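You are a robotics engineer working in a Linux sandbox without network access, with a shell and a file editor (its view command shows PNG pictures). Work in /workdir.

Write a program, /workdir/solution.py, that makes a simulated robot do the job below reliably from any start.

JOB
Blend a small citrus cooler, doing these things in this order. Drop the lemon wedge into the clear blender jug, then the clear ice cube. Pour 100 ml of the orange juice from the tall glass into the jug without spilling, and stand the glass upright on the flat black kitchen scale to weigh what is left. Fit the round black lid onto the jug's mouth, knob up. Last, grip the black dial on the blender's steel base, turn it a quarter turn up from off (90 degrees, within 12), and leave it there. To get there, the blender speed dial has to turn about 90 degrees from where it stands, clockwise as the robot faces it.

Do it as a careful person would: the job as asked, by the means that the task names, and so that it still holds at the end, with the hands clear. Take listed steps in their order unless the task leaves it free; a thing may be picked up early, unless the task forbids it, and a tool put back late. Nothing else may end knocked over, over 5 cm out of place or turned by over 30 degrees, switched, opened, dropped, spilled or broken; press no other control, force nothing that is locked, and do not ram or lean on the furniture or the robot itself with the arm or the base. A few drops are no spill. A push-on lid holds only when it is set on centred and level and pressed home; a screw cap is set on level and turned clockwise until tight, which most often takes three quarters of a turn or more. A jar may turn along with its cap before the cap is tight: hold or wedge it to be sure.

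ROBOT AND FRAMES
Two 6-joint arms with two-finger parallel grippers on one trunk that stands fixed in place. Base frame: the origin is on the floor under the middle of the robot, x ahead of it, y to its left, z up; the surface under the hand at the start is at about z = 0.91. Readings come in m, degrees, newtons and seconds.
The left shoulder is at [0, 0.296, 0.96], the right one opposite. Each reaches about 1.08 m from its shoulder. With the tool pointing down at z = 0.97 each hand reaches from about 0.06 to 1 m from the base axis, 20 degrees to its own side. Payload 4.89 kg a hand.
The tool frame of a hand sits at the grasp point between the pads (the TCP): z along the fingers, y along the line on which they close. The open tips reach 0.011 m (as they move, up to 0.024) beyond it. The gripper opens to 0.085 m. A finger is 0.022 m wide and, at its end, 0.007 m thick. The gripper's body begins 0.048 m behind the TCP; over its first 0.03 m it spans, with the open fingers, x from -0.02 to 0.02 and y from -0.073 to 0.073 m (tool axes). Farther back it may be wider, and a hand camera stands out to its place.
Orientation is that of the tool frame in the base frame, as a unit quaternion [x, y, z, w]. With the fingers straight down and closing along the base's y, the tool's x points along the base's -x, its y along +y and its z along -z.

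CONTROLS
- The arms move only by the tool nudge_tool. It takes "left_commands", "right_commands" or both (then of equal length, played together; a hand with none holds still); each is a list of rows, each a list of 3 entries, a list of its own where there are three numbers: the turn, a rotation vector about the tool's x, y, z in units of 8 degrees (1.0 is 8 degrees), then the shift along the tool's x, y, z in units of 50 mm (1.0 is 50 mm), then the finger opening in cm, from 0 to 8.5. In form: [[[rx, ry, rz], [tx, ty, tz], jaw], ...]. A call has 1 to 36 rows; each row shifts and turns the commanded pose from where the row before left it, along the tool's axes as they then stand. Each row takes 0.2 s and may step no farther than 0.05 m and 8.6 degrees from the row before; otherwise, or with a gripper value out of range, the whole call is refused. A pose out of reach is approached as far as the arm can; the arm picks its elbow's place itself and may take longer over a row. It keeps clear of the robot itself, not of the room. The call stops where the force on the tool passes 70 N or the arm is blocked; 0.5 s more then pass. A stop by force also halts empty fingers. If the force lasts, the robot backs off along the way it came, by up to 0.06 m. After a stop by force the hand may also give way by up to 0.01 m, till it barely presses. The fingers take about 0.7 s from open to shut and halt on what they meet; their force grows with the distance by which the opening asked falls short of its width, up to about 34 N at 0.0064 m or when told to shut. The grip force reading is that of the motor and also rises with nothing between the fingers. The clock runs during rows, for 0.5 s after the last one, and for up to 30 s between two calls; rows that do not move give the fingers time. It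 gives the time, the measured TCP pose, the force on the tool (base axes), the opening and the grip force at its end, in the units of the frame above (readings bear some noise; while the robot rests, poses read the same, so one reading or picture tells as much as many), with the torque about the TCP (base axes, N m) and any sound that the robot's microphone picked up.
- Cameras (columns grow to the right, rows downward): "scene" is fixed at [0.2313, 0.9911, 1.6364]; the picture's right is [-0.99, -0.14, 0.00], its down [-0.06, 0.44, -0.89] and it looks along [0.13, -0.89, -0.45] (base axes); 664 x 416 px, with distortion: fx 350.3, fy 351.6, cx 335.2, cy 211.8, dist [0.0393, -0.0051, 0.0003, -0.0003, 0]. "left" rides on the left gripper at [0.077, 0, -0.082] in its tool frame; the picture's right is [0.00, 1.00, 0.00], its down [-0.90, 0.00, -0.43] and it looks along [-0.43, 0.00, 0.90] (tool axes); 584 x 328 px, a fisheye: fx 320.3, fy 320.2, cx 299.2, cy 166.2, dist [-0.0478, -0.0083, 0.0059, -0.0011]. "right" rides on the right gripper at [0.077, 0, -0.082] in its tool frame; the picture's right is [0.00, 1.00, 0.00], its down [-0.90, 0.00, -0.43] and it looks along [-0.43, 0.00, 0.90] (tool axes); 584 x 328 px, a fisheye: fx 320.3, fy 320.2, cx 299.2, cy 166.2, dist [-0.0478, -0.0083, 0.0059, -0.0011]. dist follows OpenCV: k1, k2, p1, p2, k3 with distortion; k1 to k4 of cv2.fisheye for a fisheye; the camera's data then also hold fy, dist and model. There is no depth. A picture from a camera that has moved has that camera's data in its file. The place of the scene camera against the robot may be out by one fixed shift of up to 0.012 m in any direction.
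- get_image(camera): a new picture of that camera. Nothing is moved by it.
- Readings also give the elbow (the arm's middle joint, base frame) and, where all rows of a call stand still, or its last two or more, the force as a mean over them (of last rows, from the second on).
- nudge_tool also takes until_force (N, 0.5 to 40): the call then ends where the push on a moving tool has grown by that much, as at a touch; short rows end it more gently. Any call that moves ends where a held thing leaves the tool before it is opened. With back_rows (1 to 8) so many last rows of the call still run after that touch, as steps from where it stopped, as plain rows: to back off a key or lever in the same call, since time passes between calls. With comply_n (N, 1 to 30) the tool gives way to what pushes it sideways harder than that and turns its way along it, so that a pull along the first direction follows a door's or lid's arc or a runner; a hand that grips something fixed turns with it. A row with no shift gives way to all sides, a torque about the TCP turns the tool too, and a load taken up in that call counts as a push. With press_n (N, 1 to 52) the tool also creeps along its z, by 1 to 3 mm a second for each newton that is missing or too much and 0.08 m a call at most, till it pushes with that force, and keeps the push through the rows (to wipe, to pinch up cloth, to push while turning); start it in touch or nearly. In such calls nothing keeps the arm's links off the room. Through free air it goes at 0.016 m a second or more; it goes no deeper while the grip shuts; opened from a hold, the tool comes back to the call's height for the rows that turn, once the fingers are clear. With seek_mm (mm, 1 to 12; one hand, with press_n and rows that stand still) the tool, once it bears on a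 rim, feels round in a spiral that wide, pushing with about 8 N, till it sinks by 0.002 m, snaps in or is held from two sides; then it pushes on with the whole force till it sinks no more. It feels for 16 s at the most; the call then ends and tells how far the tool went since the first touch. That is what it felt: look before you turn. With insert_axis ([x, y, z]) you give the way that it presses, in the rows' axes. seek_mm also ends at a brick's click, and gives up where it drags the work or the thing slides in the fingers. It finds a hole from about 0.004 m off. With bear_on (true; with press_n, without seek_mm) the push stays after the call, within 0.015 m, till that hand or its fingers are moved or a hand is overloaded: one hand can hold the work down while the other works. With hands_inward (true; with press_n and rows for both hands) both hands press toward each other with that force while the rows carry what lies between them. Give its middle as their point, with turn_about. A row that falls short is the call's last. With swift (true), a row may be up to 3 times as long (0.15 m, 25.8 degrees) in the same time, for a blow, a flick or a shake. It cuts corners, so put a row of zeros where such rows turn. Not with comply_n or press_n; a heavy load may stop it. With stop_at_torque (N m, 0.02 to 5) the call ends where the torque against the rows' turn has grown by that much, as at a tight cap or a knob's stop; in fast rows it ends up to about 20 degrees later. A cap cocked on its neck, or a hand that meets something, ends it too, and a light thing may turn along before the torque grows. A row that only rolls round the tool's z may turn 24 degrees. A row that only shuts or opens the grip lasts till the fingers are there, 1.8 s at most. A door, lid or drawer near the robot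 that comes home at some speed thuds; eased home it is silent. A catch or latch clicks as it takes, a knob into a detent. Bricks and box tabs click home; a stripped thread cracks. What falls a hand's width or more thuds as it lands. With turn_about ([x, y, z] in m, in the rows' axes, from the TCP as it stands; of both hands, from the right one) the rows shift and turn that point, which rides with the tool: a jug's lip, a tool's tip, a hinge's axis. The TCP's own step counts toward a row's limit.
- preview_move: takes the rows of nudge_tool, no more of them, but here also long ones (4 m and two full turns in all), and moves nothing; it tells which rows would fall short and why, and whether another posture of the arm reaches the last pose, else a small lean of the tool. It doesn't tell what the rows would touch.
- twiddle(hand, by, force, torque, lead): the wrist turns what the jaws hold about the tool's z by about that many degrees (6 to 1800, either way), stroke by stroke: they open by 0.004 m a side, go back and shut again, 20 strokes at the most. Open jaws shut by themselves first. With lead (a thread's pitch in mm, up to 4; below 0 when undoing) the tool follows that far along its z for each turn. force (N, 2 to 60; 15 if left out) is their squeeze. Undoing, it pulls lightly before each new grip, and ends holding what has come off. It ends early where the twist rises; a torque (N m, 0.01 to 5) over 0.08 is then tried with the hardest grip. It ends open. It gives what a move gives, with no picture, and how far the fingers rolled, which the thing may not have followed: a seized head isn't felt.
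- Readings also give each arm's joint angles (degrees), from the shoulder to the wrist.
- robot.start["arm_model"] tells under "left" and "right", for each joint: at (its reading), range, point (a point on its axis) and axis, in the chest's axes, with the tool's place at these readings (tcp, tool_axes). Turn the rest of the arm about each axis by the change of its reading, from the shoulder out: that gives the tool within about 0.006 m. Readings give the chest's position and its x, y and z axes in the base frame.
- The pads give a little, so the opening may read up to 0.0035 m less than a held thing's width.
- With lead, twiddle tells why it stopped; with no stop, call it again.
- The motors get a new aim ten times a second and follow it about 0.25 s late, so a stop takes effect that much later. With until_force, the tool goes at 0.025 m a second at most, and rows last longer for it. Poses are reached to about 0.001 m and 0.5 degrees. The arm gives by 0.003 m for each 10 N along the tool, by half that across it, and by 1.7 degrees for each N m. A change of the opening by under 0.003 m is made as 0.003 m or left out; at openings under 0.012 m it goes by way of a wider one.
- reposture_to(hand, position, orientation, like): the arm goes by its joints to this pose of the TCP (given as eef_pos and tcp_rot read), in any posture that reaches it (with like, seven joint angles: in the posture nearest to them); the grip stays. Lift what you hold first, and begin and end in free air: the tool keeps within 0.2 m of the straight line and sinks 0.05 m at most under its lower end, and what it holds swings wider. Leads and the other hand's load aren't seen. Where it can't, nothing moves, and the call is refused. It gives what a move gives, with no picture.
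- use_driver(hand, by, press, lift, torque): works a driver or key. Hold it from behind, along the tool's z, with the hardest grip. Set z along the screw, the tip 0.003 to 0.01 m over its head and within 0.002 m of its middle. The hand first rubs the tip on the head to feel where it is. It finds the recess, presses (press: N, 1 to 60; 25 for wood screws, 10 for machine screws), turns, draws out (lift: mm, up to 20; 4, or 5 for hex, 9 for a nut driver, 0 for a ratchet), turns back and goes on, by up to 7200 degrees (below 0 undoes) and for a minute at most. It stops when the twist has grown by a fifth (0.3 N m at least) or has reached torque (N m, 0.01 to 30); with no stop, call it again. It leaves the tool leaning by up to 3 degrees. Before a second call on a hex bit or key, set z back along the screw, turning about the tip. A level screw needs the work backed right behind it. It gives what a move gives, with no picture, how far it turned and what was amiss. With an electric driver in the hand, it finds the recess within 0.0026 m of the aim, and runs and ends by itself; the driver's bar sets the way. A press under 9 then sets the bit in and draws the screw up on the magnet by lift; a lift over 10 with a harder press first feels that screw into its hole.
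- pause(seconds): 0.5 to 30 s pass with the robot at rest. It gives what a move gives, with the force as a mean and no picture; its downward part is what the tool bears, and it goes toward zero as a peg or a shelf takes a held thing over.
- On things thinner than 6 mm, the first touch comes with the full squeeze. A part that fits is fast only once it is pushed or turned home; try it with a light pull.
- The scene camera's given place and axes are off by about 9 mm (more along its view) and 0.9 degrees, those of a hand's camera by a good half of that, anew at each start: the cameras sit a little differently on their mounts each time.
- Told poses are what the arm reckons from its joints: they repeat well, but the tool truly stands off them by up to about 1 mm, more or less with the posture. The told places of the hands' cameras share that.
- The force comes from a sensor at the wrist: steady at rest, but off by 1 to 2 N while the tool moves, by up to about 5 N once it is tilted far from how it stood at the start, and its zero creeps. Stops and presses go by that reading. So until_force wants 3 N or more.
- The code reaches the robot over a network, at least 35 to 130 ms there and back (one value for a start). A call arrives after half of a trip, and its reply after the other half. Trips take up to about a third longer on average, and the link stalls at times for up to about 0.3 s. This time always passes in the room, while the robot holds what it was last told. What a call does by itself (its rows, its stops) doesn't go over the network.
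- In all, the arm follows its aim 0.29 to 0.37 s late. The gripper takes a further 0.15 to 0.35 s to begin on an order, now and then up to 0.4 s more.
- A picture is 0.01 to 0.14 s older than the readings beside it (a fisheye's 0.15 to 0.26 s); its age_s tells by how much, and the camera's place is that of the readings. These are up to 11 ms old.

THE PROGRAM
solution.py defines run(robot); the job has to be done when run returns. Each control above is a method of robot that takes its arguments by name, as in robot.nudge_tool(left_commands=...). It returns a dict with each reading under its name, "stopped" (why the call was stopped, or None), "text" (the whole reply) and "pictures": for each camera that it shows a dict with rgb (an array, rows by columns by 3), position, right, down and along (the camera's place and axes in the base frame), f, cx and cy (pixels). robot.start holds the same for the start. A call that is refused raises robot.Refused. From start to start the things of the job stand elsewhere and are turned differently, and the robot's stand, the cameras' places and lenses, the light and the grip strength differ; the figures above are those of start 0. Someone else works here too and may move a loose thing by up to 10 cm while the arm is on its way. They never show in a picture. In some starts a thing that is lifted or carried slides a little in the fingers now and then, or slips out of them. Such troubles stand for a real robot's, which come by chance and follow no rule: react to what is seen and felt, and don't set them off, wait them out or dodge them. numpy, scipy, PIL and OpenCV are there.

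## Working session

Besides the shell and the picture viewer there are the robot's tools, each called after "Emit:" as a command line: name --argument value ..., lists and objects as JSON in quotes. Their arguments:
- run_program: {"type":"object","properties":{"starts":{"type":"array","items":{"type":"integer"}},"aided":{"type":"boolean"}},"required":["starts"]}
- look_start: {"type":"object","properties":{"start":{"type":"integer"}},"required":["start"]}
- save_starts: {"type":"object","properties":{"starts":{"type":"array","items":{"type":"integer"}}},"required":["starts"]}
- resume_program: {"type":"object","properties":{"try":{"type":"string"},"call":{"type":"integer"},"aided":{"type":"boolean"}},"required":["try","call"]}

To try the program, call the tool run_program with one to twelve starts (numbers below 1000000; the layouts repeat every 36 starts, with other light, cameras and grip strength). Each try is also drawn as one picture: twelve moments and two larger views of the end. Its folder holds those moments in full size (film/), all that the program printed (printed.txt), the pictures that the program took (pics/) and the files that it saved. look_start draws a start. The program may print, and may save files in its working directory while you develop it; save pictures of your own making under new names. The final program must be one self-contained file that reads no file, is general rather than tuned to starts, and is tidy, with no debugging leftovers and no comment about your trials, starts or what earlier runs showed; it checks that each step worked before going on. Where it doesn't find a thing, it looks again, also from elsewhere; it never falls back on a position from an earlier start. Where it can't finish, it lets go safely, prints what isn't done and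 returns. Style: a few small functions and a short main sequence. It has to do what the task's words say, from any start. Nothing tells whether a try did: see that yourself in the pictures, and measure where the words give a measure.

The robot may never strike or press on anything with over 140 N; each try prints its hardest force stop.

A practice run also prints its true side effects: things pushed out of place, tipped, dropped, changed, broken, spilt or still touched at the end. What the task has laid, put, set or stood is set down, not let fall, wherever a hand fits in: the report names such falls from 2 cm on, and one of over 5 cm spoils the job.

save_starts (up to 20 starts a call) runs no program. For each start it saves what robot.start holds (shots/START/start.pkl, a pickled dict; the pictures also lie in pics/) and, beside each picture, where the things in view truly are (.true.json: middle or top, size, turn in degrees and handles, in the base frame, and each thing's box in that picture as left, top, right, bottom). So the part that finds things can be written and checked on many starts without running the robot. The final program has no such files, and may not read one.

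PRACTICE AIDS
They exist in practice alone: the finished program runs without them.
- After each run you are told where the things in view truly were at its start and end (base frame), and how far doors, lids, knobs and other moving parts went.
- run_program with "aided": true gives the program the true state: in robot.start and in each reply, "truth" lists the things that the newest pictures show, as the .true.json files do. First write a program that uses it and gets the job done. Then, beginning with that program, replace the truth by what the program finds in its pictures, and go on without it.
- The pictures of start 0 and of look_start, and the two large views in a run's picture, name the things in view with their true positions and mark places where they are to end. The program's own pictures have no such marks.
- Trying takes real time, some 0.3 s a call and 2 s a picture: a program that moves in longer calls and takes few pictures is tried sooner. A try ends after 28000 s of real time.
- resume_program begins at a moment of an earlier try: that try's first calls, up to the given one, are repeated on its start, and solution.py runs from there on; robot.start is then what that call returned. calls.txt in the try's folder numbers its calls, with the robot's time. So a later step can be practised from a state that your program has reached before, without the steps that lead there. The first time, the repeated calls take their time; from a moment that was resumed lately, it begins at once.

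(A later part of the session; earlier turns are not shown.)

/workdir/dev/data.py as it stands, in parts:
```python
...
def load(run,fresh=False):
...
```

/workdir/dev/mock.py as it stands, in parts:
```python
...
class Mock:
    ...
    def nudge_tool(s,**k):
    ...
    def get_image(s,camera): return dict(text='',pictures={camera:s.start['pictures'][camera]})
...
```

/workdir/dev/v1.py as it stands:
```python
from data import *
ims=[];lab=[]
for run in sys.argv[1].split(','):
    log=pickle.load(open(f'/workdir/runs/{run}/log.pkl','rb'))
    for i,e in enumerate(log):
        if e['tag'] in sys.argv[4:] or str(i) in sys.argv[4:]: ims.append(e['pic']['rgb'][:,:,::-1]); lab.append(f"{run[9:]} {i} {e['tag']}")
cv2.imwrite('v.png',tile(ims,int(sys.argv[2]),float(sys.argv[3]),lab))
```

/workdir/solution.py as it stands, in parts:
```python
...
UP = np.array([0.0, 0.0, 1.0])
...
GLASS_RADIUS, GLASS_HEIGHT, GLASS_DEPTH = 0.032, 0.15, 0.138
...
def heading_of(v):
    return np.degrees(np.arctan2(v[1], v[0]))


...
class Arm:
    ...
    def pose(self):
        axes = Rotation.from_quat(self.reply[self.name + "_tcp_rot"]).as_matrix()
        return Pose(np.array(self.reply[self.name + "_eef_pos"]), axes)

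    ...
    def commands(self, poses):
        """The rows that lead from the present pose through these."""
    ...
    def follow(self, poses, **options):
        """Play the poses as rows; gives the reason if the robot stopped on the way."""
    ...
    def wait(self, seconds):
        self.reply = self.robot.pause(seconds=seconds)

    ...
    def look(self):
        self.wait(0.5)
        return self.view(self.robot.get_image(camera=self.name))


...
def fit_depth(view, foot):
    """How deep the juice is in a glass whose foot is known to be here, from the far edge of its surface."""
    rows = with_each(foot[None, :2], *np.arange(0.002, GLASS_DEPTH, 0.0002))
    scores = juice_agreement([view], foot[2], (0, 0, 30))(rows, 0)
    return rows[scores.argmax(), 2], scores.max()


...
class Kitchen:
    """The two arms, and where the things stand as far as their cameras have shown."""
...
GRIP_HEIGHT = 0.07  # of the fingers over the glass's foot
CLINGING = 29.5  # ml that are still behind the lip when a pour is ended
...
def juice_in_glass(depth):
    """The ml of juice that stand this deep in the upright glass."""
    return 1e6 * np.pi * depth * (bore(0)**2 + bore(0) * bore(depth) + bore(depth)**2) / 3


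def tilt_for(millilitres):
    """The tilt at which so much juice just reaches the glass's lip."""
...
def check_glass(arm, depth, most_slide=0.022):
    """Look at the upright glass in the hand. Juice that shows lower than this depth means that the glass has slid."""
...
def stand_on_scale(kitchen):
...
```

Emit:
run_program --starts '[403,407,409,429,399,402,406,408]' --aided true

```text
start 403: the program ran to its end; ended at 274 s after 240 calls; force stops 0; side effects: none; picture: runs/019_start403/film.png
truly, at the start (base frame, m): lemon wedge middle [0.385, -0.018, 0.918]; blender jug middle [0.6, 0.045, 1.163], turned -90.0 degrees; ice cube middle [0.481, -0.025, 0.922], turned 149.0 degrees; tall glass middle [0.403, -0.145, 0.985], turned 6.0 degrees; kitchen scale pan top [0.596, -0.25, 0.928], turned -90.0 degrees; blender lid middle [0.5, 0.287, 0.929], turned 67.0 degrees; blender speed dial middle [0.507, 0.07, 0.995], turned to 0.0 degrees (shut 0.0, open 120.0)
truly, at the end (base frame, m): lemon wedge middle [0.606, 0.101, 1.096]; blender jug middle [0.6, 0.045, 1.163], turned -90.0 degrees; ice cube middle [0.592, 0.036, 1.099], turned -14.0 degrees; tall glass middle [0.6, -0.252, 1.003], turned -25.0 degrees; kitchen scale pan top [0.596, -0.25, 0.928], turned -90.0 degrees; blender lid middle [0.599, 0.071, 1.272], turned 68.0 degrees; blender speed dial middle [0.507, 0.07, 0.995], turned to 90.4 degrees (shut 0.0, open 120.0); kitchen scale tare button middle [0.492, -0.305, 0.929], slid to -0.0 (shut 0.0, open 0.002); kitchen scale middle [0.578, -0.25, 0.919], turned -90.0 degrees
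truly, parts that move: blender speed dial turns from 0 (shut) to 120 (open) degrees: 0 at the start, 0 to 100.8 on the way, 90.4 at the end; kitchen scale tare button slides from 0 (shut) to 2 (open) mm: -0 at the start, -0 to -0 on the way, -0 at the end; bottle cooler door turns from 0 (shut) to 112 (open) degrees: 0 at the start, 0 to 0 on the way, 0 at the end; kettle switch turns from 0 (shut) to 14 (open) degrees: 0 at the start, 0 to 0 on the way, 0 at the end; top sink unit drawer slides from 0 (shut) to 475 (open) mm: 0 at the start, 0 to 0 on the way, 0 at the end; kettle lid turns from 0 (shut) to 82 (open) degrees: -0 at the start, -0 to -0 on the way, -0 at the end; second sink unit drawer slides from 0 (shut) to 475 (open) mm: 0 at the start, 0 to 0 on the way, 0 at the end
89 ml of juice are in the jug.
The job is done.

start 407: the program ran to its end; ended at 260 s after 230 calls; force stops 0; side effects: none; picture: runs/019_start407/film.png
truly, at the start (base frame, m): lemon wedge middle [0.42, -0.041, 0.918]; blender jug middle [0.6, 0.095, 1.163], turned -90.0 degrees; ice cube middle [0.599, 0.304, 0.922], turned 124.0 degrees; tall glass middle [0.584, -0.059, 0.985], turned -170.0 degrees; kitchen scale pan top [0.596, -0.2, 0.928], turned -90.0 degrees; blender lid middle [0.48, 0.25, 0.929], turned -90.0 degrees; blender speed dial middle [0.507, 0.12, 0.995], turned to 0.0 degrees (shut 0.0, open 120.0); kitchen scale tare button middle [0.492, -0.255, 0.929], slid to -0.0 (shut 0.0, open 0.002); kitchen scale middle [0.578, -0.2, 0.919], turned -90.0 degrees
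truly, at the end (base frame, m): lemon wedge middle [0.613, 0.149, 1.096]; blender jug middle [0.6, 0.095, 1.163], turned -90.0 degrees; ice cube middle [0.572, 0.104, 1.098], turned 109.0 degrees; tall glass middle [0.596, -0.203, 1.003], turned 160.0 degrees; kitchen scale pan top [0.596, -0.2, 0.928], turned -90.0 degrees; blender lid middle [0.6, 0.12, 1.272], turned -90.0 degrees; blender speed dial middle [0.507, 0.12, 0.995], turned to 94.6 degrees (shut 0.0, open 120.0); kitchen scale tare button middle [0.492, -0.255, 0.929], slid to -0.0 (shut 0.0, open 0.002); kitchen scale middle [0.578, -0.2, 0.919], turned -90.0 degrees
truly, parts that move: blender speed dial turns from 0 (shut) to 120 (open) degrees: 0 at the start, 0 to 94.6 on the way, 94.6 at the end; kitchen scale tare button slides from 0 (shut) to 2 (open) mm: -0 at the start, -0 to -0 on the way, -0 at the end; kettle switch turns from 0 (shut) to 14 (open) degrees: 0 at the start, 0 to 0 on the way, 0 at the end; kettle lid turns from 0 (shut) to 82 (open) degrees: -0 at the start, -0 to -0 on the way, -0 at the end; bottle cooler door turns from 0 (shut) to 112 (open) degrees: 0 at the start, 0 to 0 on the way, 0 at the end; top sink unit drawer slides from 0 (shut) to 475 (open) mm: 0 at the start, 0 to 0 on the way, 0 at the end; second sink unit drawer slides from 0 (shut) to 475 (open) mm: 0 at the start, 0 to 0 on the way, 0 at the end
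94 ml of juice are in the jug.
The job is done.

start 409: the program ran to its end; ended at 293 s after 250 calls; force stops 0; side effects: none; picture: runs/019_start409/film.png
truly, at the start (base frame, m): lemon wedge middle [0.604, -0.015, 0.918]; blender jug middle [0.55, 0.095, 1.163], turned -90.0 degrees; ice cube middle [0.551, 0.315, 0.922], turned -149.0 degrees; tall glass middle [0.49, -0.05, 0.985], turned -90.0 degrees; kitchen scale pan top [0.546, -0.2, 0.928], turned -90.0 degrees; blender lid middle [0.373, 0.356, 0.929], turned -7.0 degrees; blender speed dial middle [0.457, 0.12, 0.995], turned to 0.0 degrees (shut 0.0, open 120.0)
truly, at the end (base frame, m): lemon wedge middle [0.529, 0.098, 1.095]; blender jug middle [0.55, 0.095, 1.163], turned -90.0 degrees; ice cube middle [0.557, 0.154, 1.099], turned 79.0 degrees; tall glass middle [0.551, -0.205, 1.003], turned -115.0 degrees; kitchen scale pan top [0.546, -0.2, 0.928], turned -90.0 degrees; blender lid middle [0.55, 0.12, 1.272], turned -7.0 degrees; blender speed dial middle [0.457, 0.12, 0.995], turned to 90.6 degrees (shut 0.0, open 120.0); kitchen scale tare button middle [0.442, -0.255, 0.929], slid to -0.0 (shut 0.0, open 0.002); kitchen scale middle [0.528, -0.2, 0.919], turned -90.0 degrees; kettle lid middle [0.669, 0.535, 1.125], turned to -0.0 degrees (shut 0.0, open 82.0)
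truly, parts that move: blender speed dial turns from 0 (shut) to 120 (open) degrees: 0 at the start, 0 to 90.6 on the way, 90.6 at the end; blender drive turns from 0 (shut) to 180 (open) degrees: 0 at the start, 0 to 0 on the way, 0 at the end; kettle lid turns from 0 (shut) to 82 (open) degrees: -0 at the start, -0 to -0 on the way, -0 at the end; kettle switch turns from 0 (shut) to 14 (open) degrees: 0 at the start, 0 to 0 on the way, 0 at the end; kitchen scale tare button slides from 0 (shut) to 2 (open) mm: -0 at the start, -0 to -0 on the way, -0 at the end; top sink unit drawer slides from 0 (shut) to 475 (open) mm: 0 at the start, 0 to 0 on the way, 0 at the end; second sink unit drawer slides from 0 (shut) to 475 (open) mm: 0 at the start, 0 to 0 on the way, 0 at the end
Trouble: the lemon has been moved.
97 ml of juice are in the jug.
The job is done.

start 429: the program ran to its end; ended at 264 s after 226 calls; force stops 0; side effects: none; picture: runs/019_start429/film.png
truly, at the start (base frame, m): lemon wedge middle [0.375, 0.044, 0.918]; blender jug middle [0.55, 0.045, 1.163], turned -90.0 degrees; ice cube middle [0.384, -0.069, 0.922], turned -133.0 degrees; tall glass middle [0.358, -0.149, 0.985], turned 103.0 degrees; kitchen scale pan top [0.546, -0.25, 0.928], turned -90.0 degrees; blender lid middle [0.393, 0.3, 0.929], turned -21.0 degrees; blender speed dial middle [0.457, 0.07, 0.995], turned to 0.0 degrees (shut 0.0, open 120.0); kitchen scale tare button middle [0.442, -0.305, 0.929], slid to -0.0 (shut 0.0, open 0.002); kitchen scale middle [0.528, -0.25, 0.919], turned -90.0 degrees; blender drive middle [0.55, 0.07, 1.056], turned to 0.0 degrees (shut 0.0, open 180.0); blender middle [0.55, 0.07, 0.985], turned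 -90.0 degrees
truly, at the end (base frame, m): lemon wedge middle [0.551, 0.04, 1.102]; blender jug middle [0.55, 0.045, 1.163], turned -90.0 degrees; ice cube middle [0.543, 0.104, 1.099], turned -69.0 degrees; tall glass middle [0.55, -0.252, 1.003], turned 74.0 degrees; kitchen scale pan top [0.546, -0.25, 0.928], turned -90.0 degrees; blender lid middle [0.551, 0.069, 1.272], turned -22.0 degrees; blender speed dial middle [0.457, 0.07, 0.995], turned to 92.2 degrees (shut 0.0, open 120.0); kitchen scale tare button middle [0.442, -0.305, 0.929], slid to -0.0 (shut 0.0, open 0.002); kitchen scale middle [0.528, -0.25, 0.919], turned -90.0 degrees; blender middle [0.55, 0.07, 0.985], turned -90.0 degrees; kettle lid middle [0.669, 0.485, 1.125], turned to -0.0 degrees (shut 0.0, open 82.0)
truly, parts that move: blender speed dial turns from 0 (shut) to 120 (open) degrees: 0 at the start, 0 to 92.2 on the way, 92.2 at the end; kitchen scale tare button slides from 0 (shut) to 2 (open) mm: -0 at the start, -0 to -0 on the way, -0 at the end; blender drive turns from 0 (shut) to 180 (open) degrees: 0 at the start, 0 to 0 on the way, 0 at the end; kettle lid turns from 0 (shut) to 82 (open) degrees: -0 at the start, -0 to -0 on the way, -0 at the end; kettle switch turns from 0 (shut) to 14 (open) degrees: 0 at the start, 0 to 0 on the way, 0 at the end; bottle cooler door turns from 0 (shut) to 112 (open) degrees: 0 at the start, 0 to 0 on the way, 0 at the end; top sink unit drawer slides from 0 (shut) to 475 (open) mm: 0 at the start, 0 to 0 on the way, 0 at the end; second sink unit drawer slides from 0 (shut) to 475 (open) mm: 0 at the start, 0 to 0 on the way, 0 at the end
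98 ml of juice are in the jug.
The job is done.

start 399: the program ran to its end; ended at 262 s after 246 calls; force stops 0; side effects: none; picture: runs/019_start399/film.png
truly, at the start (base frame, m): lemon wedge middle [0.503, -0.026, 0.918]; blender jug middle [0.65, -0.005, 1.163], turned -90.0 degrees; ice cube middle [0.504, 0.072, 0.922], turned -116.0 degrees; tall glass middle [0.59, -0.15, 0.985], turned -90.0 degrees; kitchen scale pan top [0.646, -0.3, 0.928], turned -90.0 degrees; blender lid middle [0.509, 0.247, 0.929], turned -138.0 degrees; blender speed dial middle [0.557, 0.02, 0.995], turned to 0.0 degrees (shut 0.0, open 120.0)
truly, at the end (base frame, m): lemon wedge middle [0.672, 0.042, 1.095]; blender jug middle [0.65, -0.005, 1.163], turned -90.0 degrees; ice cube middle [0.628, 0.047, 1.099], turned -143.0 degrees; tall glass middle [0.647, -0.302, 1.003], turned -114.0 degrees; kitchen scale pan top [0.646, -0.3, 0.928], turned -90.0 degrees; blender lid middle [0.65, 0.02, 1.272], turned -138.0 degrees; blender speed dial middle [0.557, 0.021, 0.995], turned to 91.9 degrees (shut 0.0, open 120.0); kitchen scale tare button middle [0.542, -0.355, 0.929], slid to -0.0 (shut 0.0, open 0.002)
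truly, parts that move: blender speed dial turns from 0 (shut) to 120 (open) degrees: 0 at the start, 0 to 99.3 on the way, 91.9 at the end; kettle switch turns from 0 (shut) to 14 (open) degrees: 0 at the start, 0 to 0 on the way, 0 at the end; kitchen scale tare button slides from 0 (shut) to 2 (open) mm: -0 at the start, -0 to -0 on the way, -0 at the end; top sink unit drawer slides from 0 (shut) to 475 (open) mm: 0 at the start, 0 to 0 on the way, 0 at the end; kettle lid turns from 0 (shut) to 82 (open) degrees: -0 at the start, -0 to -0 on the way, -0 at the end; second sink unit drawer slides from 0 (shut) to 475 (open) mm: 0 at the start, 0 to 0 on the way, 0 at the end
90 ml of juice are in the jug.
The job is done.

start 402: the program ran to its end; ended at 276 s after 243 calls; force stops 0; side effects: none; picture: runs/019_start402/film.png
truly, at the start (base frame, m): lemon wedge middle [0.442, -0.07, 0.918]; blender jug middle [0.6, -0.005, 1.163], turned -90.0 degrees; ice cube middle [0.501, 0.289, 0.922], turned -150.0 degrees; tall glass middle [0.576, -0.156, 0.985], turned 152.0 degrees; kitchen scale pan top [0.596, -0.3, 0.928], turned -90.0 degrees; blender lid middle [0.48, 0.15, 0.929], turned -90.0 degrees; blender speed dial middle [0.507, 0.02, 0.995], turned to 0.0 degrees (shut 0.0, open 120.0)
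truly, at the end (base frame, m): lemon wedge middle [0.577, 0.014, 1.095]; blender jug middle [0.6, -0.004, 1.163], turned -91.0 degrees; tall glass middle [0.599, -0.303, 1.003], turned 127.0 degrees; kitchen scale pan top [0.596, -0.3, 0.928], turned -90.0 degrees; blender lid middle [0.6, 0.02, 1.272], turned -91.0 degrees; blender speed dial middle [0.508, 0.022, 0.995], turned to 88.1 degrees (shut 0.0, open 120.0); kitchen scale tare button middle [0.492, -0.355, 0.929], slid to -0.0 (shut 0.0, open 0.002); blender middle [0.6, 0.021, 0.985], turned -91.0 degrees; kitchen scale middle [0.578, -0.3, 0.919], turned -90.0 degrees
truly, parts that move: blender speed dial turns from 0 (shut) to 120 (open) degrees: 0 at the start, 0 to 94.5 on the way, 88.1 at the end; kitchen scale tare button slides from 0 (shut) to 2 (open) mm: -0 at the start, -0 to -0 on the way, -0 at the end; kettle switch turns from 0 (shut) to 14 (open) degrees: 0 at the start, 0 to 0 on the way, 0 at the end; kettle lid turns from 0 (shut) to 82 (open) degrees: -0 at the start, -0 to -0 on the way, -0 at the end; top sink unit drawer slides from 0 (shut) to 475 (open) mm: 0 at the start, 0 to 0 on the way, 0 at the end; second sink unit drawer slides from 0 (shut) to 475 (open) mm: 0 at the start, 0 to 0 on the way, 0 at the end
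102 ml of juice are in the jug.
The job is done.

start 406: the program ran to its end; ended at 273 s after 259 calls; force stops 0; side effects: none; picture: runs/019_start406/film.png
truly, at the start (base frame, m): lemon wedge middle [0.492, 0.033, 0.918]; blender jug middle [0.65, 0.045, 1.163], turned -90.0 degrees; ice cube middle [0.425, 0.018, 0.922], turned -35.0 degrees; tall glass middle [0.447, -0.145, 0.985], turned 18.0 degrees; kitchen scale pan top [0.646, -0.25, 0.928], turned -90.0 degrees; blender lid middle [0.482, 0.291, 0.929], turned 126.0 degrees; blender speed dial middle [0.557, 0.07, 0.995], turned to 0.0 degrees (shut 0.0, open 120.0)
truly, at the end (base frame, m): lemon wedge middle [0.624, 0.058, 1.099]; blender jug middle [0.65, 0.045, 1.163], turned -90.0 degrees; tall glass middle [0.648, -0.25, 1.003], turned -7.0 degrees; kitchen scale pan top [0.646, -0.25, 0.928], turned -90.0 degrees; blender lid middle [0.651, 0.07, 1.272], turned 126.0 degrees; blender speed dial middle [0.557, 0.07, 0.995], turned to 94.8 degrees (shut 0.0, open 120.0); kitchen scale tare button middle [0.542, -0.305, 0.929], slid to -0.0 (shut 0.0, open 0.002)
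truly, parts that move: blender speed dial turns from 0 (shut) to 120 (open) degrees: 0 at the start, 0 to 94.8 on the way, 94.8 at the end; kettle switch turns from 0 (shut) to 14 (open) degrees: 0 at the start, 0 to 0 on the way, 0 at the end; kitchen scale tare button slides from 0 (shut) to 2 (open) mm: -0 at the start, -0 to -0 on the way, -0 at the end; top sink unit drawer slides from 0 (shut) to 475 (open) mm: 0 at the start, 0 to 0 on the way, 0 at the end; kettle lid turns from 0 (shut) to 82 (open) degrees: -0 at the start, -0 to -0 on the way, -0 at the end; second sink unit drawer slides from 0 (shut) to 475 (open) mm: 0 at the start, 0 to 0 on the way, 0 at the end
94 ml of juice are in the jug.
Trouble: the fingers met something beside the lid's knob.
The job is done.

start 408: the program ran to its end; ended at 249 s after 217 calls; force stops 0; side effects: none; picture: runs/019_start408/film.png
truly, at the start (base frame, m): lemon wedge middle [0.346, -0.103, 0.918]; blender jug middle [0.55, 0.045, 1.163], turned -90.0 degrees; ice cube middle [0.384, 0.057, 0.922], turned -139.0 degrees; tall glass middle [0.472, -0.11, 0.985], turned 115.0 degrees; kitchen scale pan top [0.546, -0.25, 0.928], turned -90.0 degrees; blender lid middle [0.433, 0.381, 0.929], turned -63.0 degrees; blender speed dial middle [0.457, 0.07, 0.995], turned to 0.0 degrees (shut 0.0, open 120.0); kitchen scale tare button middle [0.442, -0.305, 0.929], slid to -0.0 (shut 0.0, open 0.002); kitchen scale middle [0.528, -0.25, 0.919], turned -90.0 degrees; blender drive middle [0.55, 0.07, 1.056], turned to 0.0 degrees (shut 0.0, open 180.0); blender middle [0.55, 0.07, 0.985], turned -90.0 degrees
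truly, at the end (base frame, m): lemon wedge middle [0.539, 0.099, 1.095]; blender jug middle [0.55, 0.045, 1.163], turned -90.0 degrees; tall glass middle [0.549, -0.253, 1.003], turned 90.0 degrees; kitchen scale pan top [0.546, -0.25, 0.928], turned -90.0 degrees; blender lid middle [0.549, 0.071, 1.272], turned -64.0 degrees; blender speed dial middle [0.457, 0.07, 0.995], turned to 91.7 degrees (shut 0.0, open 120.0); kitchen scale tare button middle [0.442, -0.305, 0.929], slid to -0.0 (shut 0.0, open 0.002); kitchen scale middle [0.528, -0.25, 0.919], turned -90.0 degrees; blender middle [0.55, 0.07, 0.985], turned -90.0 degrees; kettle lid middle [0.669, 0.485, 1.125], turned to -0.0 degrees (shut 0.0, open 82.0)
truly, parts that move: blender speed dial turns from 0 (shut) to 120 (open) degrees: 0 at the start, 0 to 91.7 on the way, 91.7 at the end; kitchen scale tare button slides from 0 (shut) to 2 (open) mm: -0 at the start, -0 to -0 on the way, -0 at the end; blender drive turns from 0 (shut) to 180 (open) degrees: 0 at the start, 0 to 0 on the way, 0 at the end; kettle lid turns from 0 (shut) to 82 (open) degrees: -0 at the start, -0 to -0 on the way, -0 at the end; bottle cooler door turns from 0 (shut) to 112 (open) degrees: 0 at the start, 0 to 0 on the way, 0 at the end; kettle switch turns from 0 (shut) to 14 (open) degrees: 0 at the start, 0 to 0 on the way, 0 at the end; top sink unit drawer slides from 0 (shut) to 475 (open) mm: 0 at the start, 0 to 0 on the way, 0 at the end; second sink unit drawer slides from 0 (shut) to 475 (open) mm: 0 at the start, 0 to 0 on the way, 0 at the end
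97 ml of juice are in the jug.
The job is done.
```

```bash
cd /workdir; for r in runs/019_*; do echo $r; grep -E "fit_depth|PRINT|fit_pointer" $r/dev.txt | cut -c1-110 | sed -E 's/^[0-9]+ [0-9]+ +//; s/([0-9]\.[0-9]{4})[0-9]+/\1/' | tr '\n' '|'; echo; grep -A1 "pic.*right stand_on_scale$" $r/dev.txt | grep fit_ | cut -c1-100; grep "fit_juice 4" $r/dev.txt | head -1; done; cd dev; python3 v1.py $(cd ../runs; ls -d 019_* | paste -sd,) 4 0.55 stand_on_scale
```

```text
runs/019_start399
fit_depth  0.0800 0.77 |fit_depth  0.0802 0.62 |fit_depth  0.0448 0.55 |PRINT 90 ml of juice are in the jug.|fit_pointer  0.0 0.87 |fit_pointer  97.5 0.84 |fit_pointer  91.25 0.85 |PRINT The job is done.|
133 154    fit_scale 1 [ 0.6304 -0.3014  0.9375] 0.43 
146 169    fit_juice 1 [ 0.6447 -0.3004  0.0465] 0.56 err [-2.3  1.6]
10 10    fit_juice 4 [ 0.5874 -0.1509  0.0815] 0.61 err [-2.6 -0.9]
runs/019_start402
fit_depth  0.0802 0.7 |fit_depth  0.0804 0.59 |fit_depth  0.0412 0.61 |PRINT 102 ml of juice are in the jug.|fit_pointer  1.25 0.89 |fit_pointer  96.25 0.88 |fit_pointer  88.75 0.88 |PRINT The job is done.|
130 160    fit_scale 1 [ 0.5609 -0.3024  1.875 ] 0.19 
143 174    fit_juice 1 [ 0.5976 -0.2999  0.0405] 0.59 err [-1.4  3.1]
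10 10    fit_juice 4 [ 0.5726 -0.1574  0.0828] 0.62 err [-3.4 -1.4]
runs/019_start403
fit_depth  0.0804 0.74 |fit_depth  0.0806 0.6 |fit_depth  0.0468 0.53 |PRINT 89 ml of juice are in the jug.|fit_pointer  1.25 0.86 |fit_pointer  100.0 0.87 |fit_pointer  88.75 0.88 |PRINT The job is done.|
127 158    fit_scale 1 [ 0.5851 -0.2568 -1.6875] 0.3 
140 173    fit_juice 1 [ 0.5981 -0.2544  0.0478] 0.54 err [-1.9 -2.4]
10 10    fit_juice 4 [ 0.4039 -0.1443  0.0793] 0.63 err [0.9 0.7]
runs/019_start406
fit_depth  0.0806 0.71 |fit_depth  0.0806 0.58 |fit_depth  0.0448 0.53 |PRINT 94 ml of juice are in the jug.|PRINT Trouble: the fingers met something beside the lid's knob.|fit_pointer  -1.25 0.79 |fit_pointer  91.25 0.78 |PRINT The job is done.|
133 153    fit_scale 1 [ 0.6346 -0.2543  0.75  ] 0.22 
146 168    fit_juice 1 [ 0.6454 -0.2484  0.0447] 0.57 err [-2.6  1.6]
10 10    fit_juice 4 [ 0.4469 -0.1473  0.08  ] 0.66 err [-0.1 -2.3]
runs/019_start407
fit_depth  0.0804 0.72 |fit_depth  0.0806 0.62 |fit_depth  0.0440 0.59 |PRINT 94 ml of juice are in the jug.|fit_pointer  1.25 0.84 |fit_pointer  93.75 0.83 |PRINT The job is done.|
138 167    fit_scale 1 [ 0.558  -0.2024  3.    ] 0.18 
151 182    fit_juice 1 [ 0.5945 -0.2004  0.045 ] 0.52 err [-1.5  2.6]
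10 10    fit_juice 4 [ 0.5845 -0.0614  0.08  ] 0.59 err [ 0.5 -2.4]
runs/019_start408
fit_depth  0.0800 0.69 |fit_depth  0.0800 0.58 |fit_depth  0.0438 0.58 |PRINT 97 ml of juice are in the jug.|fit_pointer  -1.25 0.88 |fit_pointer  92.5 0.84 |PRINT The job is done.|
126 150    fit_scale 1 [ 0.5053 -0.2512  0.5625] 0.2 
136 169    fit_juice 1 [ 0.5462 -0.2515  0.043 ] 0.5 err [-2.8  1.5]
10 10    fit_juice 4 [ 0.4723 -0.1115  0.0775] 0.58 err [ 0.3 -1.5]
runs/019_start409
PRINT Trouble: the lemon has been moved.|fit_depth  0.0808 0.7 |fit_depth  0.0800 0.59 |fit_depth  0.0446 0.59 |PRINT 97 ml of juice are in the jug.|fit_pointer  0.0 0.86 |fit_pointer  91.25 0.85 |PRINT The job is done.|
165 197    fit_scale 1 [ 0.533  -0.2022 -0.1875] 0.35 
175 216    fit_juice 1 [ 0.5487 -0.2071  0.0432] 0.53 err [-2.3 -2.1]
10 10    fit_juice 4 [ 0.4918 -0.051   0.0805] 0.6 err [ 1.8 -1. ]
runs/019_start429
fit_depth  0.0810 0.74 |fit_depth  0.0814 0.57 |fit_depth  0.0438 0.54 |PRINT 98 ml of juice are in the jug.|fit_pointer  0.0 0.89 |fit_pointer  91.25 0.86 |PRINT The job is done.|
130 163    fit_scale 1 [ 0.53   -0.2549 -1.5   ] 0.43 
143 179    fit_juice 1 [ 0.5477 -0.2502  0.0435] 0.54 err [-2.3  1.8]
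10 10    fit_juice 4 [ 0.3578 -0.1484  0.079 ] 0.6 err [-0.2  0.6]
```

View /workdir/dev/v.png

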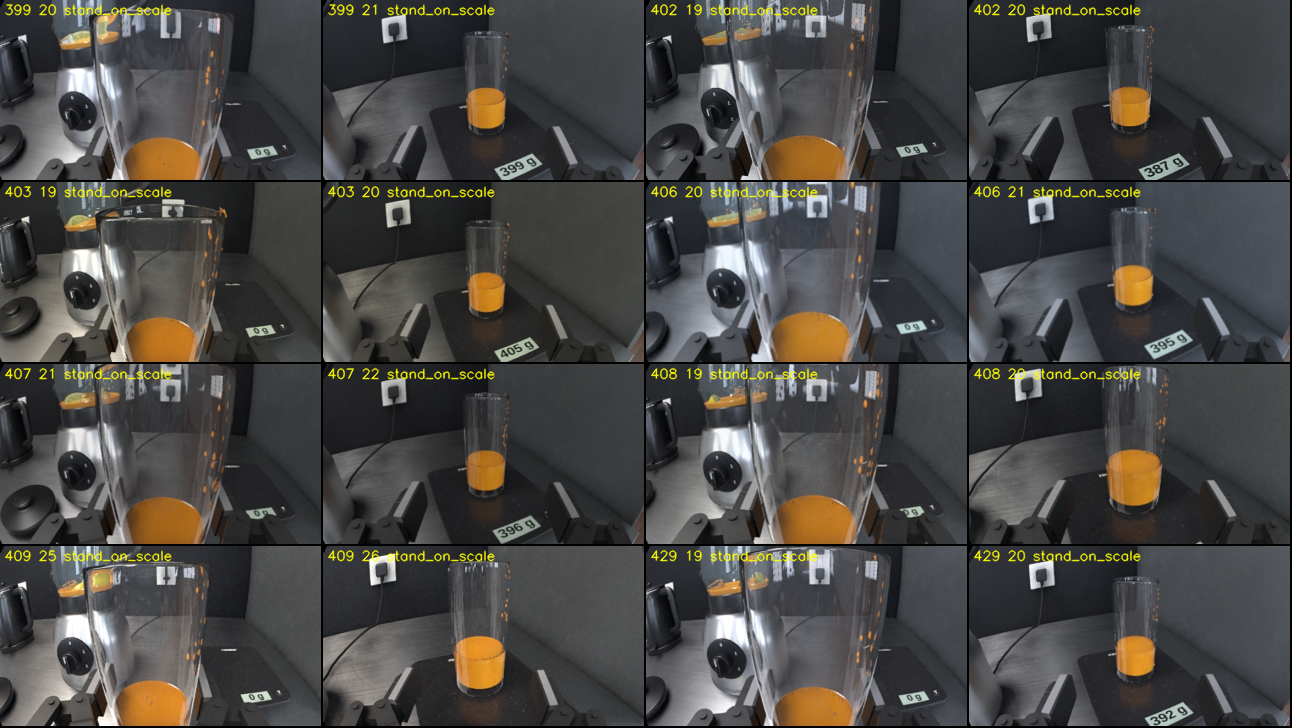

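```bash
cd /workdir; for r in runs/019_* runs/017_start{396,397,398,400,404}; do echo -n "$r "; grep -A1 "pic.*take_glass$" $r/dev.txt | grep fit_juice | sed -E 's/^[0-9]+ [0-9]+ +//' | tr '\n' '|'; grep juice_in_glass $r/dev.txt | head -1; done; sed -n '/fit_lid_on_jug\/inspect/,/turn_dial/p' runs/019_start406/dev.txt | cut -c1-200;  grep -B12 -A3 "lemon has been moved" runs/019_start409/dev.txt | cut -c1-200; sed -n '/turn_dial/,$p' runs/019_start402/dev.txt | cut -c1-200
```

```text
runs/019_start399 fit_juice 1 [ 0.5874 -0.1489  0.0813] 0.59 err [-2.6  1.1]|fit_juice 1 [ 0.5877 -0.1486  0.0808] 0.51 err [-2.3  1.4]|110 117    juice_in_glass  202.02440779496337 
runs/019_start402 fit_juice 1 [ 0.5729 -0.1559  0.0803] 0.64 err [-3.1  0.1]|fit_juice 1 [ 0.5731 -0.1564  0.0798] 0.61 err [-2.9 -0.4]|103 118    juice_in_glass  199.3075549142122 
runs/019_start403 fit_juice 1 [ 0.4019 -0.1456  0.082 ] 0.59 err [-1.1 -0.6]|fit_juice 1 [ 0.4019 -0.1451  0.0815] 0.51 err [-1.1 -0.1]|104 119    juice_in_glass  204.0656867157265 
runs/019_start406 fit_juice 1 [ 0.4449 -0.1453  0.0815] 0.64 err [-2.1 -0.3]|fit_juice 1 [ 0.4446 -0.1456  0.0805] 0.55 err [-2.4 -0.6]|108 114    juice_in_glass  201.34467485717587 
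runs/019_start407 fit_juice 1 [ 0.5815 -0.0579  0.0813] 0.6 err [-2.5  1.1]|fit_juice 1 [ 0.5833 -0.0589  0.0808] 0.51 err [-0.7  0.1]|113 127    juice_in_glass  202.02440779496337 
runs/019_start408 fit_juice 1 [ 0.469  -0.1082  0.081 ] 0.58 err [-3.   1.8]|fit_juice 1 [ 0.4693 -0.1087  0.08  ] 0.51 err [-2.7  1.3]|101 111    juice_in_glass  199.98624850515765 
runs/019_start409 fit_juice 1 [ 0.4878 -0.05    0.081 ] 0.62 err [-2.2  0. ]|fit_juice 1 [ 0.488  -0.05    0.0805] 0.55 err [-2.  0.]|138 156    juice_in_glass  201.34467485717587 
runs/019_start429 fit_juice 1 [ 0.3555 -0.1489  0.0813] 0.6 err [-2.5  0.1]|fit_juice 1 [ 0.3565 -0.1484  0.0808] 0.52 err [-1.5  0.6]|105 123    juice_in_glass  202.02440779496337 
runs/017_start396 fit_juice 1 [ 0.4882 -0.1502  0.0815] 0.62 err [-1.8 -0.2]|fit_juice 1 [ 0.4887 -0.1502  0.081 ] 0.54 err [-1.3 -0.2]|109 125    juice_in_glass  202.70448735841273 
runs/017_start397 fit_juice 1 [ 0.4063 -0.1925  0.081 ] 0.63 err [-2.7 -1.5]|fit_juice 1 [ 0.4063 -0.1927  0.08  ] 0.58 err [-2.7 -1.7]|99 124    juice_in_glass  199.98624850515762 
runs/017_start398 fit_juice 1 [ 0.4569 -0.0813  0.0805] 0.61 err [-3.1 -0.3]|fit_juice 1 [ 0.4577 -0.0818  0.08  ] 0.56 err [-2.3 -0.8]|113 135    juice_in_glass  199.98624850515762 
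runs/017_start400 fit_juice 1 [ 0.5221 -0.0294  0.0813] 0.6 err [-1.9 -1.4]|fit_juice 1 [ 0.5223 -0.0291  0.0805] 0.55 err [-1.7 -1.1]|101 117    juice_in_glass  201.34467485717587 
runs/017_start404 fit_juice 1 [ 0.4591 -0.1075  0.0818] 0.6 err [-0.9  0.5]|fit_juice 1 [ 0.4586 -0.107   0.0808] 0.51 err [-1.4  1. ]|117 131    juice_in_glass  202.02440779496337 
163 181 pic 25 left fit_lid_on_jug/inspect
163 181    fit_lid 1 [0.4814 0.2906] 0.9 err [-0.6 -0.4]
164 183  > left {} [0.4574, 0.2982, 1.0309] 0.0752 [0.4, -0.8, 0.3] []
169 185 pic 26 left fit_lid_on_jug
169 185    fit_lid 1 [0.5138 0.3286] 0.6 err [-2.2 -1.4]
171 188  > left {'until_force': 5} [0.4801, 0.2912, 0.9646] 0.0756 [0.2, -0.6, 1.0] ["stopped in row 11 (left hand): the force on the tool changed by as much as was asked; the commanded pose now lies 
171 188 PRINT Trouble: the fingers met something beside the lid's knob.
172 190  > left {} [0.4802, 0.2913, 0.9646] 0.0851 [0.2, -0.6, -0.1] []
177 194  > left {} [0.3206, 0.3602, 1.3402] 0.0851 [0.0, -0.4, -0.3] []
179 195 pic 27 left overlook
181 196 pic 28 right overlook
181 196    fit_lid 2 [0.5172 0.3294] 0.93 err [ 0.2 -0.6]
181 196    fit_lid 2 [0.5172 0.3294] 0.93 err [ 0.2 -0.6]
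183 197 pic 29 left fit_lid_on_jug/overlook
185 198 pic 30 right fit_lid_on_jug/overlook
185 198    fit_lid 2 [0.517  0.3294] 0.93 err [ 0.  -0.6]
190 203 pic 31 left fit_lid_on_jug
190 203    fit_blender 1 [0.65   0.0698] 0.53 
195 206 pic 32 left fit_lid_on_jug/inspect
195 206    fit_lid 1 [0.5166 0.3298] 0.89 err [-0.4 -0.2]
196 208  > left {} [0.4941, 0.3376, 1.0296] 0.0752 [0.0, -0.1, 0.1] []
201 210 pic 33 left fit_lid_on_jug
201 210    fit_lid 1 [0.517  0.3296] 0.84 err [ 0.  -0.4]
203 213  > left {'until_force': 5} [0.5159, 0.3295, 0.9563] 0.0752 [-0.1, -0.7, -0.1] []
204 215  > left {} [0.5166, 0.3293, 0.9579] 0.0517 [0.6, -0.4, 3.8] []
208 218 pic 34 left fit_lid_on_jug/lid_in_hand
208 218    fit_lid 1 [0.517  0.3294] 0.7 err [-0.  -0.6]
213 226  > left {} [0.6494, 0.0707, 1.3459] 0.0517 [-0.1, -0.5, -1.0] []
215 230  > left {'until_force': 8} [0.6499, 0.0698, 1.3007] 0.0517 [-0.7, -0.8, -0.3] ["stopped in row 19 (left hand): the force on the tool changed by as much as was asked; the commanded pose now lie
217 232  > left {'press_n': 25} [0.6494, 0.0699, 1.3006] 0.0517 [4.8, -2.0, 23.4] []
218 235  > left {} [0.6497, 0.0699, 1.3006] 0.0749 [0.2, -0.6, 0.2] []
222 237  > left {} [0.6341, 0.075, 1.3581] 0.0749 [0.4, -1.1, -0.4] []
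223 238  > left {} [0.6345, 0.0751, 1.3586] 0.0848 [0.0, -0.8, -0.6] []
231 245 pic 35 right turn_dial
10 10    fit_juice 4 [ 0.4918 -0.051   0.0805] 0.6 err [ 1.8 -1. ]
10 10    fit_lemon 4 [  0.6019  -0.0119 280.2209] 0.59 err [-2.1  3.1]
10 10    fit_ice 4 [  0.548    0.3145 -63.    ] 0.18 err [-3.  -0.5]
15 20 pic 4 left survey/find
15 20    fit_ice 5 [ 0.5498  0.315  18.    ] 0.31 err [-1.2  0. ]
15 20    plan_pinch 0.0088 right [ 0.6024 -0.0144  0.9372] [-0.04  0.2  -0.98] [ 0.17 -0.96 -0.21] 0.056
23 28 pic 5 right drop_in_jug/pick_up/inspect
23 28    fit_lemon 1 [  0.606   -0.0178 266.8121] 0.63 err [ 2.  -2.8]
23 28    plan_pinch 0.0089 right [ 0.6058 -0.0203  0.9372] [ 0.01  0.21 -0.98] [-0.05 -0.98 -0.21] 0.056
24 30  > right {} [0.4689, 0.0005, 1.107] 0.0565 [-0.2, 0.0, 0.3] []
29 37 pic 6 right drop_in_jug/pick_up
29 37    fit_lemon 1 [  0.6043  -0.0066 268.1942] 0.58 err [0.3 8.4]
29 37 PRINT Trouble: the lemon has been moved.
33 42  > right {} [0.2898, -0.1504, 1.3392] 0.0853 [0.7, 0.0, -0.4] []
35 44 pic 7 left overlook
37 45 pic 8 right overlook
196 228 pic 27 right turn_dial
196 228    fit_blender 1 [0.5992 0.0203] 0.69 
196 228    fit_pointer  1.25 0.89 
197 230  > right {} [0.4205, 0.019, 0.9994] 0.0462 [1.8, -2.3, 2.0] []
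201 234  > right {'until_force': 4} [0.5022, 0.0205, 0.9957] 0.0462 [1.0, -2.5, 1.9] ["stopped in row 13 (right hand): the force on the tool changed by as much as was asked; the commanded pose now lie
203 235  > right {} [0.4979, 0.0203, 0.9956] 0.0462 [1.9, -2.4, 1.7] []
204 238  > right {} [0.4979, 0.02, 0.9955] 0.034 [2.2, -2.7, 1.7] []
206 242  > right {} [0.4961, 0.0194, 0.9949] 0.0337 [-2.8, -5.2, 0.1] ['heard: click']
207 245  > right {} [0.4962, 0.0196, 0.9936] 0.0503 [1.7, -2.6, 1.8] []
211 249  > right {} [0.4857, 0.0201, 0.9946] 0.0503 [2.0, -2.3, 2.2] []
214 252  > right {} [0.422, 0.02, 0.999] 0.0851 [2.3, -2.3, 1.9] []
217 254  > right {} [0.4182, 0.0206, 1.0003] 0.0851 [2.3, -2.1, 1.7] []
219 255 pic 28 right turn_dial
219 255    fit_blender 1 [0.5994 0.022 ] 0.67 
219 255    fit_pointer  96.25 0.88 
220 256  > right {} [0.4183, 0.0206, 1.0002] 0.0462 [2.0, -2.2, 1.6] []
224 261  > right {'until_force': 4} [0.5023, 0.0222, 0.9944] 0.0462 [0.5, -1.7, 1.8] ["stopped in row 13 (right hand): the force on the tool changed by as much as was asked; the commanded pose now lie
226 262  > right {} [0.4976, 0.0223, 0.9956] 0.0462 [1.9, -2.4, 2.0] []
227 264  > right {} [0.4976, 0.0219, 0.9954] 0.0337 [2.6, -2.2, 1.8] []
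230 266  > right {} [0.4977, 0.0221, 0.9954] 0.05 [2.1, -2.2, 1.6] []
232 268  > right {} [0.4879, 0.022, 0.9955] 0.05 [1.7, -2.2, 2.0] []
235 270  > right {} [0.4212, 0.0219, 1.0006] 0.0847 [2.1, -2.4, 1.6] []
238 272  > right {} [0.4184, 0.0228, 0.9994] 0.0847 [2.1, -2.3, 1.8] []
240 273 pic 29 right turn_dial
240 273    fit_blender 1 [0.5996 0.0222] 0.68 
240 273    fit_pointer  88.75 0.88 
243 276 PRINT The job is done.
243 276 end
```

```bash
cd /workdir; ls runs/017_start407 runs/019_start402; grep -ril "spil" runs/ --include=*.txt --include=*.json | head; python3 - <<'E'
import pickle
log=pickle.load(open('/workdir/runs/019_start402/log.pkl','rb'))
for e in log:
    if 'check_glass' in e['tag']: print(e['p'],e['q'],e['gap'],e['truth']['tall glass'])
E
grep -n "get_image" runs/019_start402/calls.txt | sed -n 12,22p; grep -n "check_glass" runs/019_*/dev.txt
```

```text
runs/017_start407:
calls.txt
dev.txt
film
film.png
log.pkl
pics
printed.txt
solution.py

runs/019_start402:
calls.txt
dev.txt
film
film.png
log.pkl
pics
printed.txt
solution.py
[0.5729, -0.1566, 1.0394] [0.707, -0.001, 0.707, 0.0] 0.0607 {'name': 'tall glass', 'centre': [0.576, -0.157, 1.045], 'size': [0.064, 0.062, 0.15], 'yaw': 152.0, 'tilt': 1, 'foot_top_z': [0.969, 1.12]}
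[0.5777, 0.0412, 1.4127] [0.654, 0.269, 0.654, -0.269] 0.0607 {'name': 'tall glass', 'centre': [0.58, 0.043, 1.418], 'size': [0.064, 0.062, 0.15], 'yaw': -163.0, 'tilt': 0, 'foot_top_z': [1.343, 1.493]}
[0.5775, 0.0408, 1.4126] [0.655, 0.267, 0.654, -0.269] 0.0607 {'name': 'tall glass', 'centre': [0.58, 0.042, 1.418], 'size': [0.064, 0.062, 0.15], 'yaw': -163.0, 'tilt': 1, 'foot_top_z': [1.342, 1.493]}
84:84 95.4 s get_image
91:91 105.9 s get_image
96:96 108.6 s get_image
106:106 121.0 s get_image
114:114 132.5 s get_image
123:123 151.8 s get_image
130:130 159.6 s get_image
143:143 174.6 s get_image
148:148 178.2 s get_image
150:150 179.5 s get_image
155:155 184.1 s get_image
runs/019_start399/dev.txt:71:113 120 pic 17 right check_glass
runs/019_start399/dev.txt:74:119 128 pic 18 right check_glass
runs/019_start399/dev.txt:77:128 148 pic 19 right check_glass
runs/019_start402/dev.txt:68:106 121 pic 16 right check_glass
runs/019_start402/dev.txt:72:114 132 pic 17 right check_glass
runs/019_start402/dev.txt:75:123 152 pic 18 right check_glass
runs/019_start403/dev.txt:68:107 122 pic 16 right check_glass
runs/019_start403/dev.txt:71:113 132 pic 17 right check_glass
runs/019_start403/dev.txt:74:122 151 pic 18 right check_glass
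runs/019_start406/dev.txt:70:111 117 pic 17 right check_glass
runs/019_start406/dev.txt:74:119 127 pic 18 right check_glass
runs/019_start406/dev.txt:77:128 146 pic 19 right check_glass
runs/019_start407/dev.txt:72:116 130 pic 18 right check_glass
runs/019_start407/dev.txt:75:122 141 pic 19 right check_glass
runs/019_start407/dev.txt:78:131 160 pic 20 right check_glass
runs/019_start408/dev.txt:67:104 114 pic 16 right check_glass
runs/019_start408/dev.txt:70:110 123 pic 17 right check_glass
runs/019_start408/dev.txt:73:119 142 pic 18 right check_glass
runs/019_start409/dev.txt:87:141 160 pic 22 right check_glass
runs/019_start409/dev.txt:91:149 170 pic 23 right check_glass
runs/019_start409/dev.txt:94:158 189 pic 24 right check_glass
runs/019_start429/dev.txt:69:108 126 pic 16 right check_glass
runs/019_start429/dev.txt:72:114 136 pic 17 right check_glass
runs/019_start429/dev.txt:75:123 155 pic 18 right check_glass
```

```bash
cd /workdir/dev; python3 v1.py 019_start402,019_start403,019_start429,019_start399 3 0.75 check_glass
```

```text
(no output)
```

View /workdir/dev/v.png

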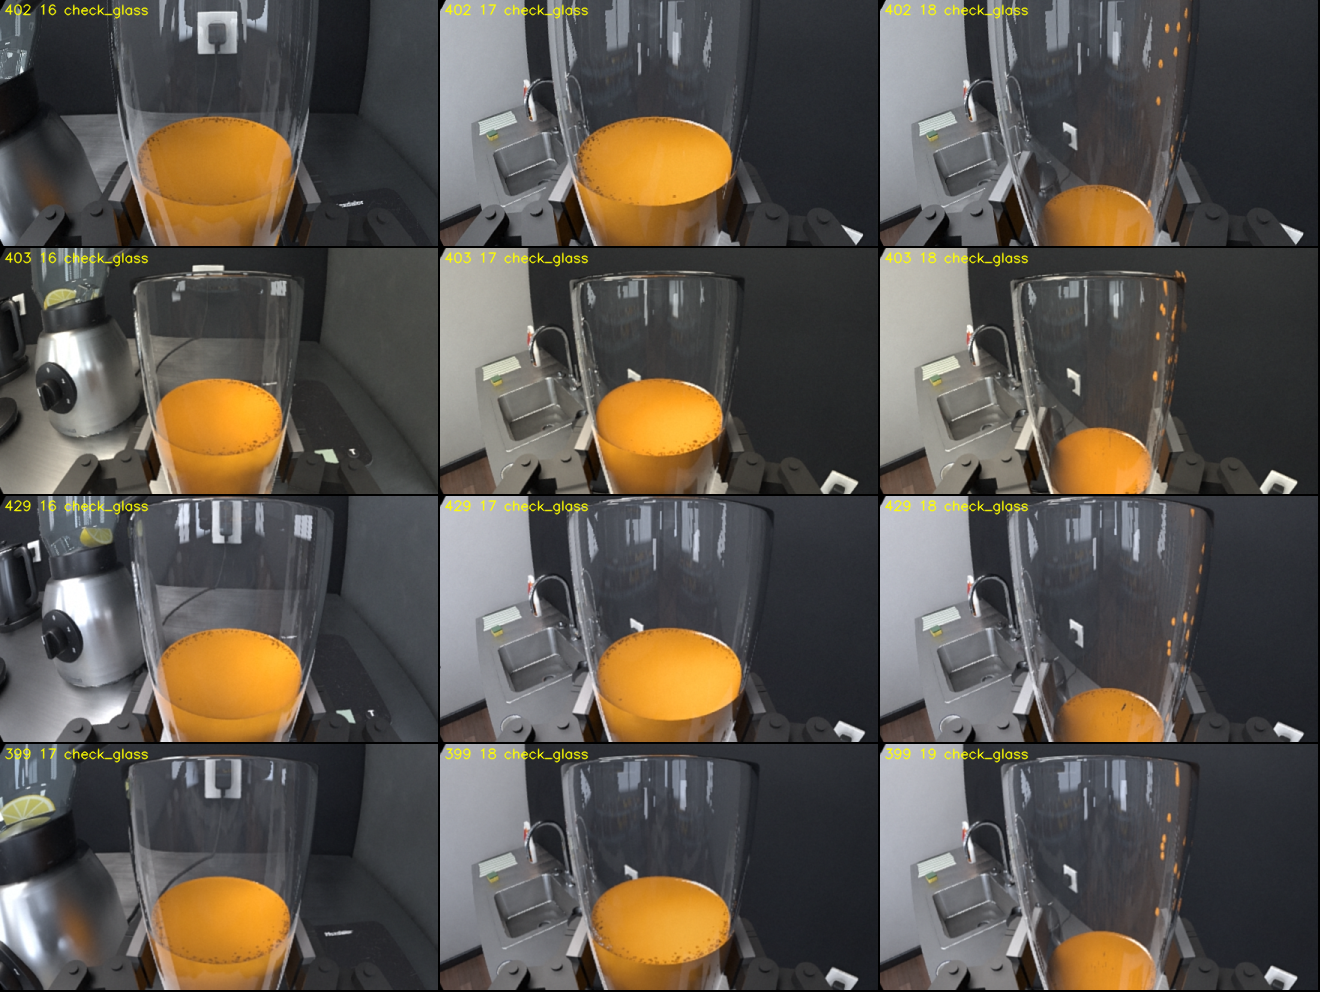

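```bash
cd /workdir; cat > dev/r4.py <<'E'


import pickle
def run(robot):
    robot.start['pictures']={c:robot.get_image(camera=c)['pictures'][c] for c in ('left','right')}
    k=Kitchen(robot); a=k.right; a.opening=0; a.taken_at=a.pose; log=[]
    heading=heading_of(a.pose.R[:,2]); p0=a.pose
    jug=(p0.p+p0.R@[0.08,GLASS_RADIUS,0])[:2]
    def roll(): return np.degrees(np.arccos(a.pose.R[2,0]))
    def snap(tag):
        im=robot.get_image(camera='right'); t=[t for t in im.get('truth') or [] if t['name']=='tall glass']
        log.append(dict(tag=tag,hand='right',pic=dict(im['pictures']['right'],rgb=np.uint8(im['pictures']['right']['rgb'])),p=a.reply['right_eef_pos'],q=a.reply['right_tcp_rot'],gap=a.gap,t=a.reply['t'],truth={'tall glass':t[0]} if t else {}))
        print(tag,a.reply['t'],'roll %.2f'%roll(),a.reply['right_joint angles'],t[0]['tilt'] if t else None,a.gap,a.reply['right_grasp_force'],a.reply['right_ft_torque'])
    def measure():
        a.wait(1.5); d=fit_depth(a.look(),a.pose.p-GRIP_HEIGHT*UP); print('depth %.4f %.2f'%d,'ml %.1f'%juice_in_glass(d[0])); snap('up'); return d[0]
    pose_at=partial(pouring_pose,jug,heading,0)
    d=measure(); last0=tilt_for(101.5-CLINGING); print('last',last0)
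    for extra in (-1.5,0,0,1,2):
        first,last=tilt_for(juice_in_glass(d))-6,last0+extra; back = last - np.cumsum([3, 6, 7, 7, 6])
        a.follow([pose_at(t) for t in np.r_[np.linspace(0, first, 19)[1:], [first] * 3]]); snap('first %.2f'%first)
        a.follow([pose_at(t) for t in np.r_[np.linspace(first, last, 19)[1:], [last] * 7]]); snap('last %.2f'%last)
        a.reply=robot.nudge_tool(**a.commands([pose_at(t) for t in np.r_[back,np.linspace(back[-1], 0, 15)[1:]]]))
        d=measure()
    pickle.dump(log,open('log.pkl','wb'))
    k.places=dict(blender=jug,scale=np.r_[jug+[-0.022,-0.32],0]); check_glass(a,0,1); stand_on_scale.__globals__['print']=print
    k.juice_to_keep=101.5; stand_on_scale(k)
E
cat src/*.py dev/r4.py > solution.py
```

```text
(no output)
```

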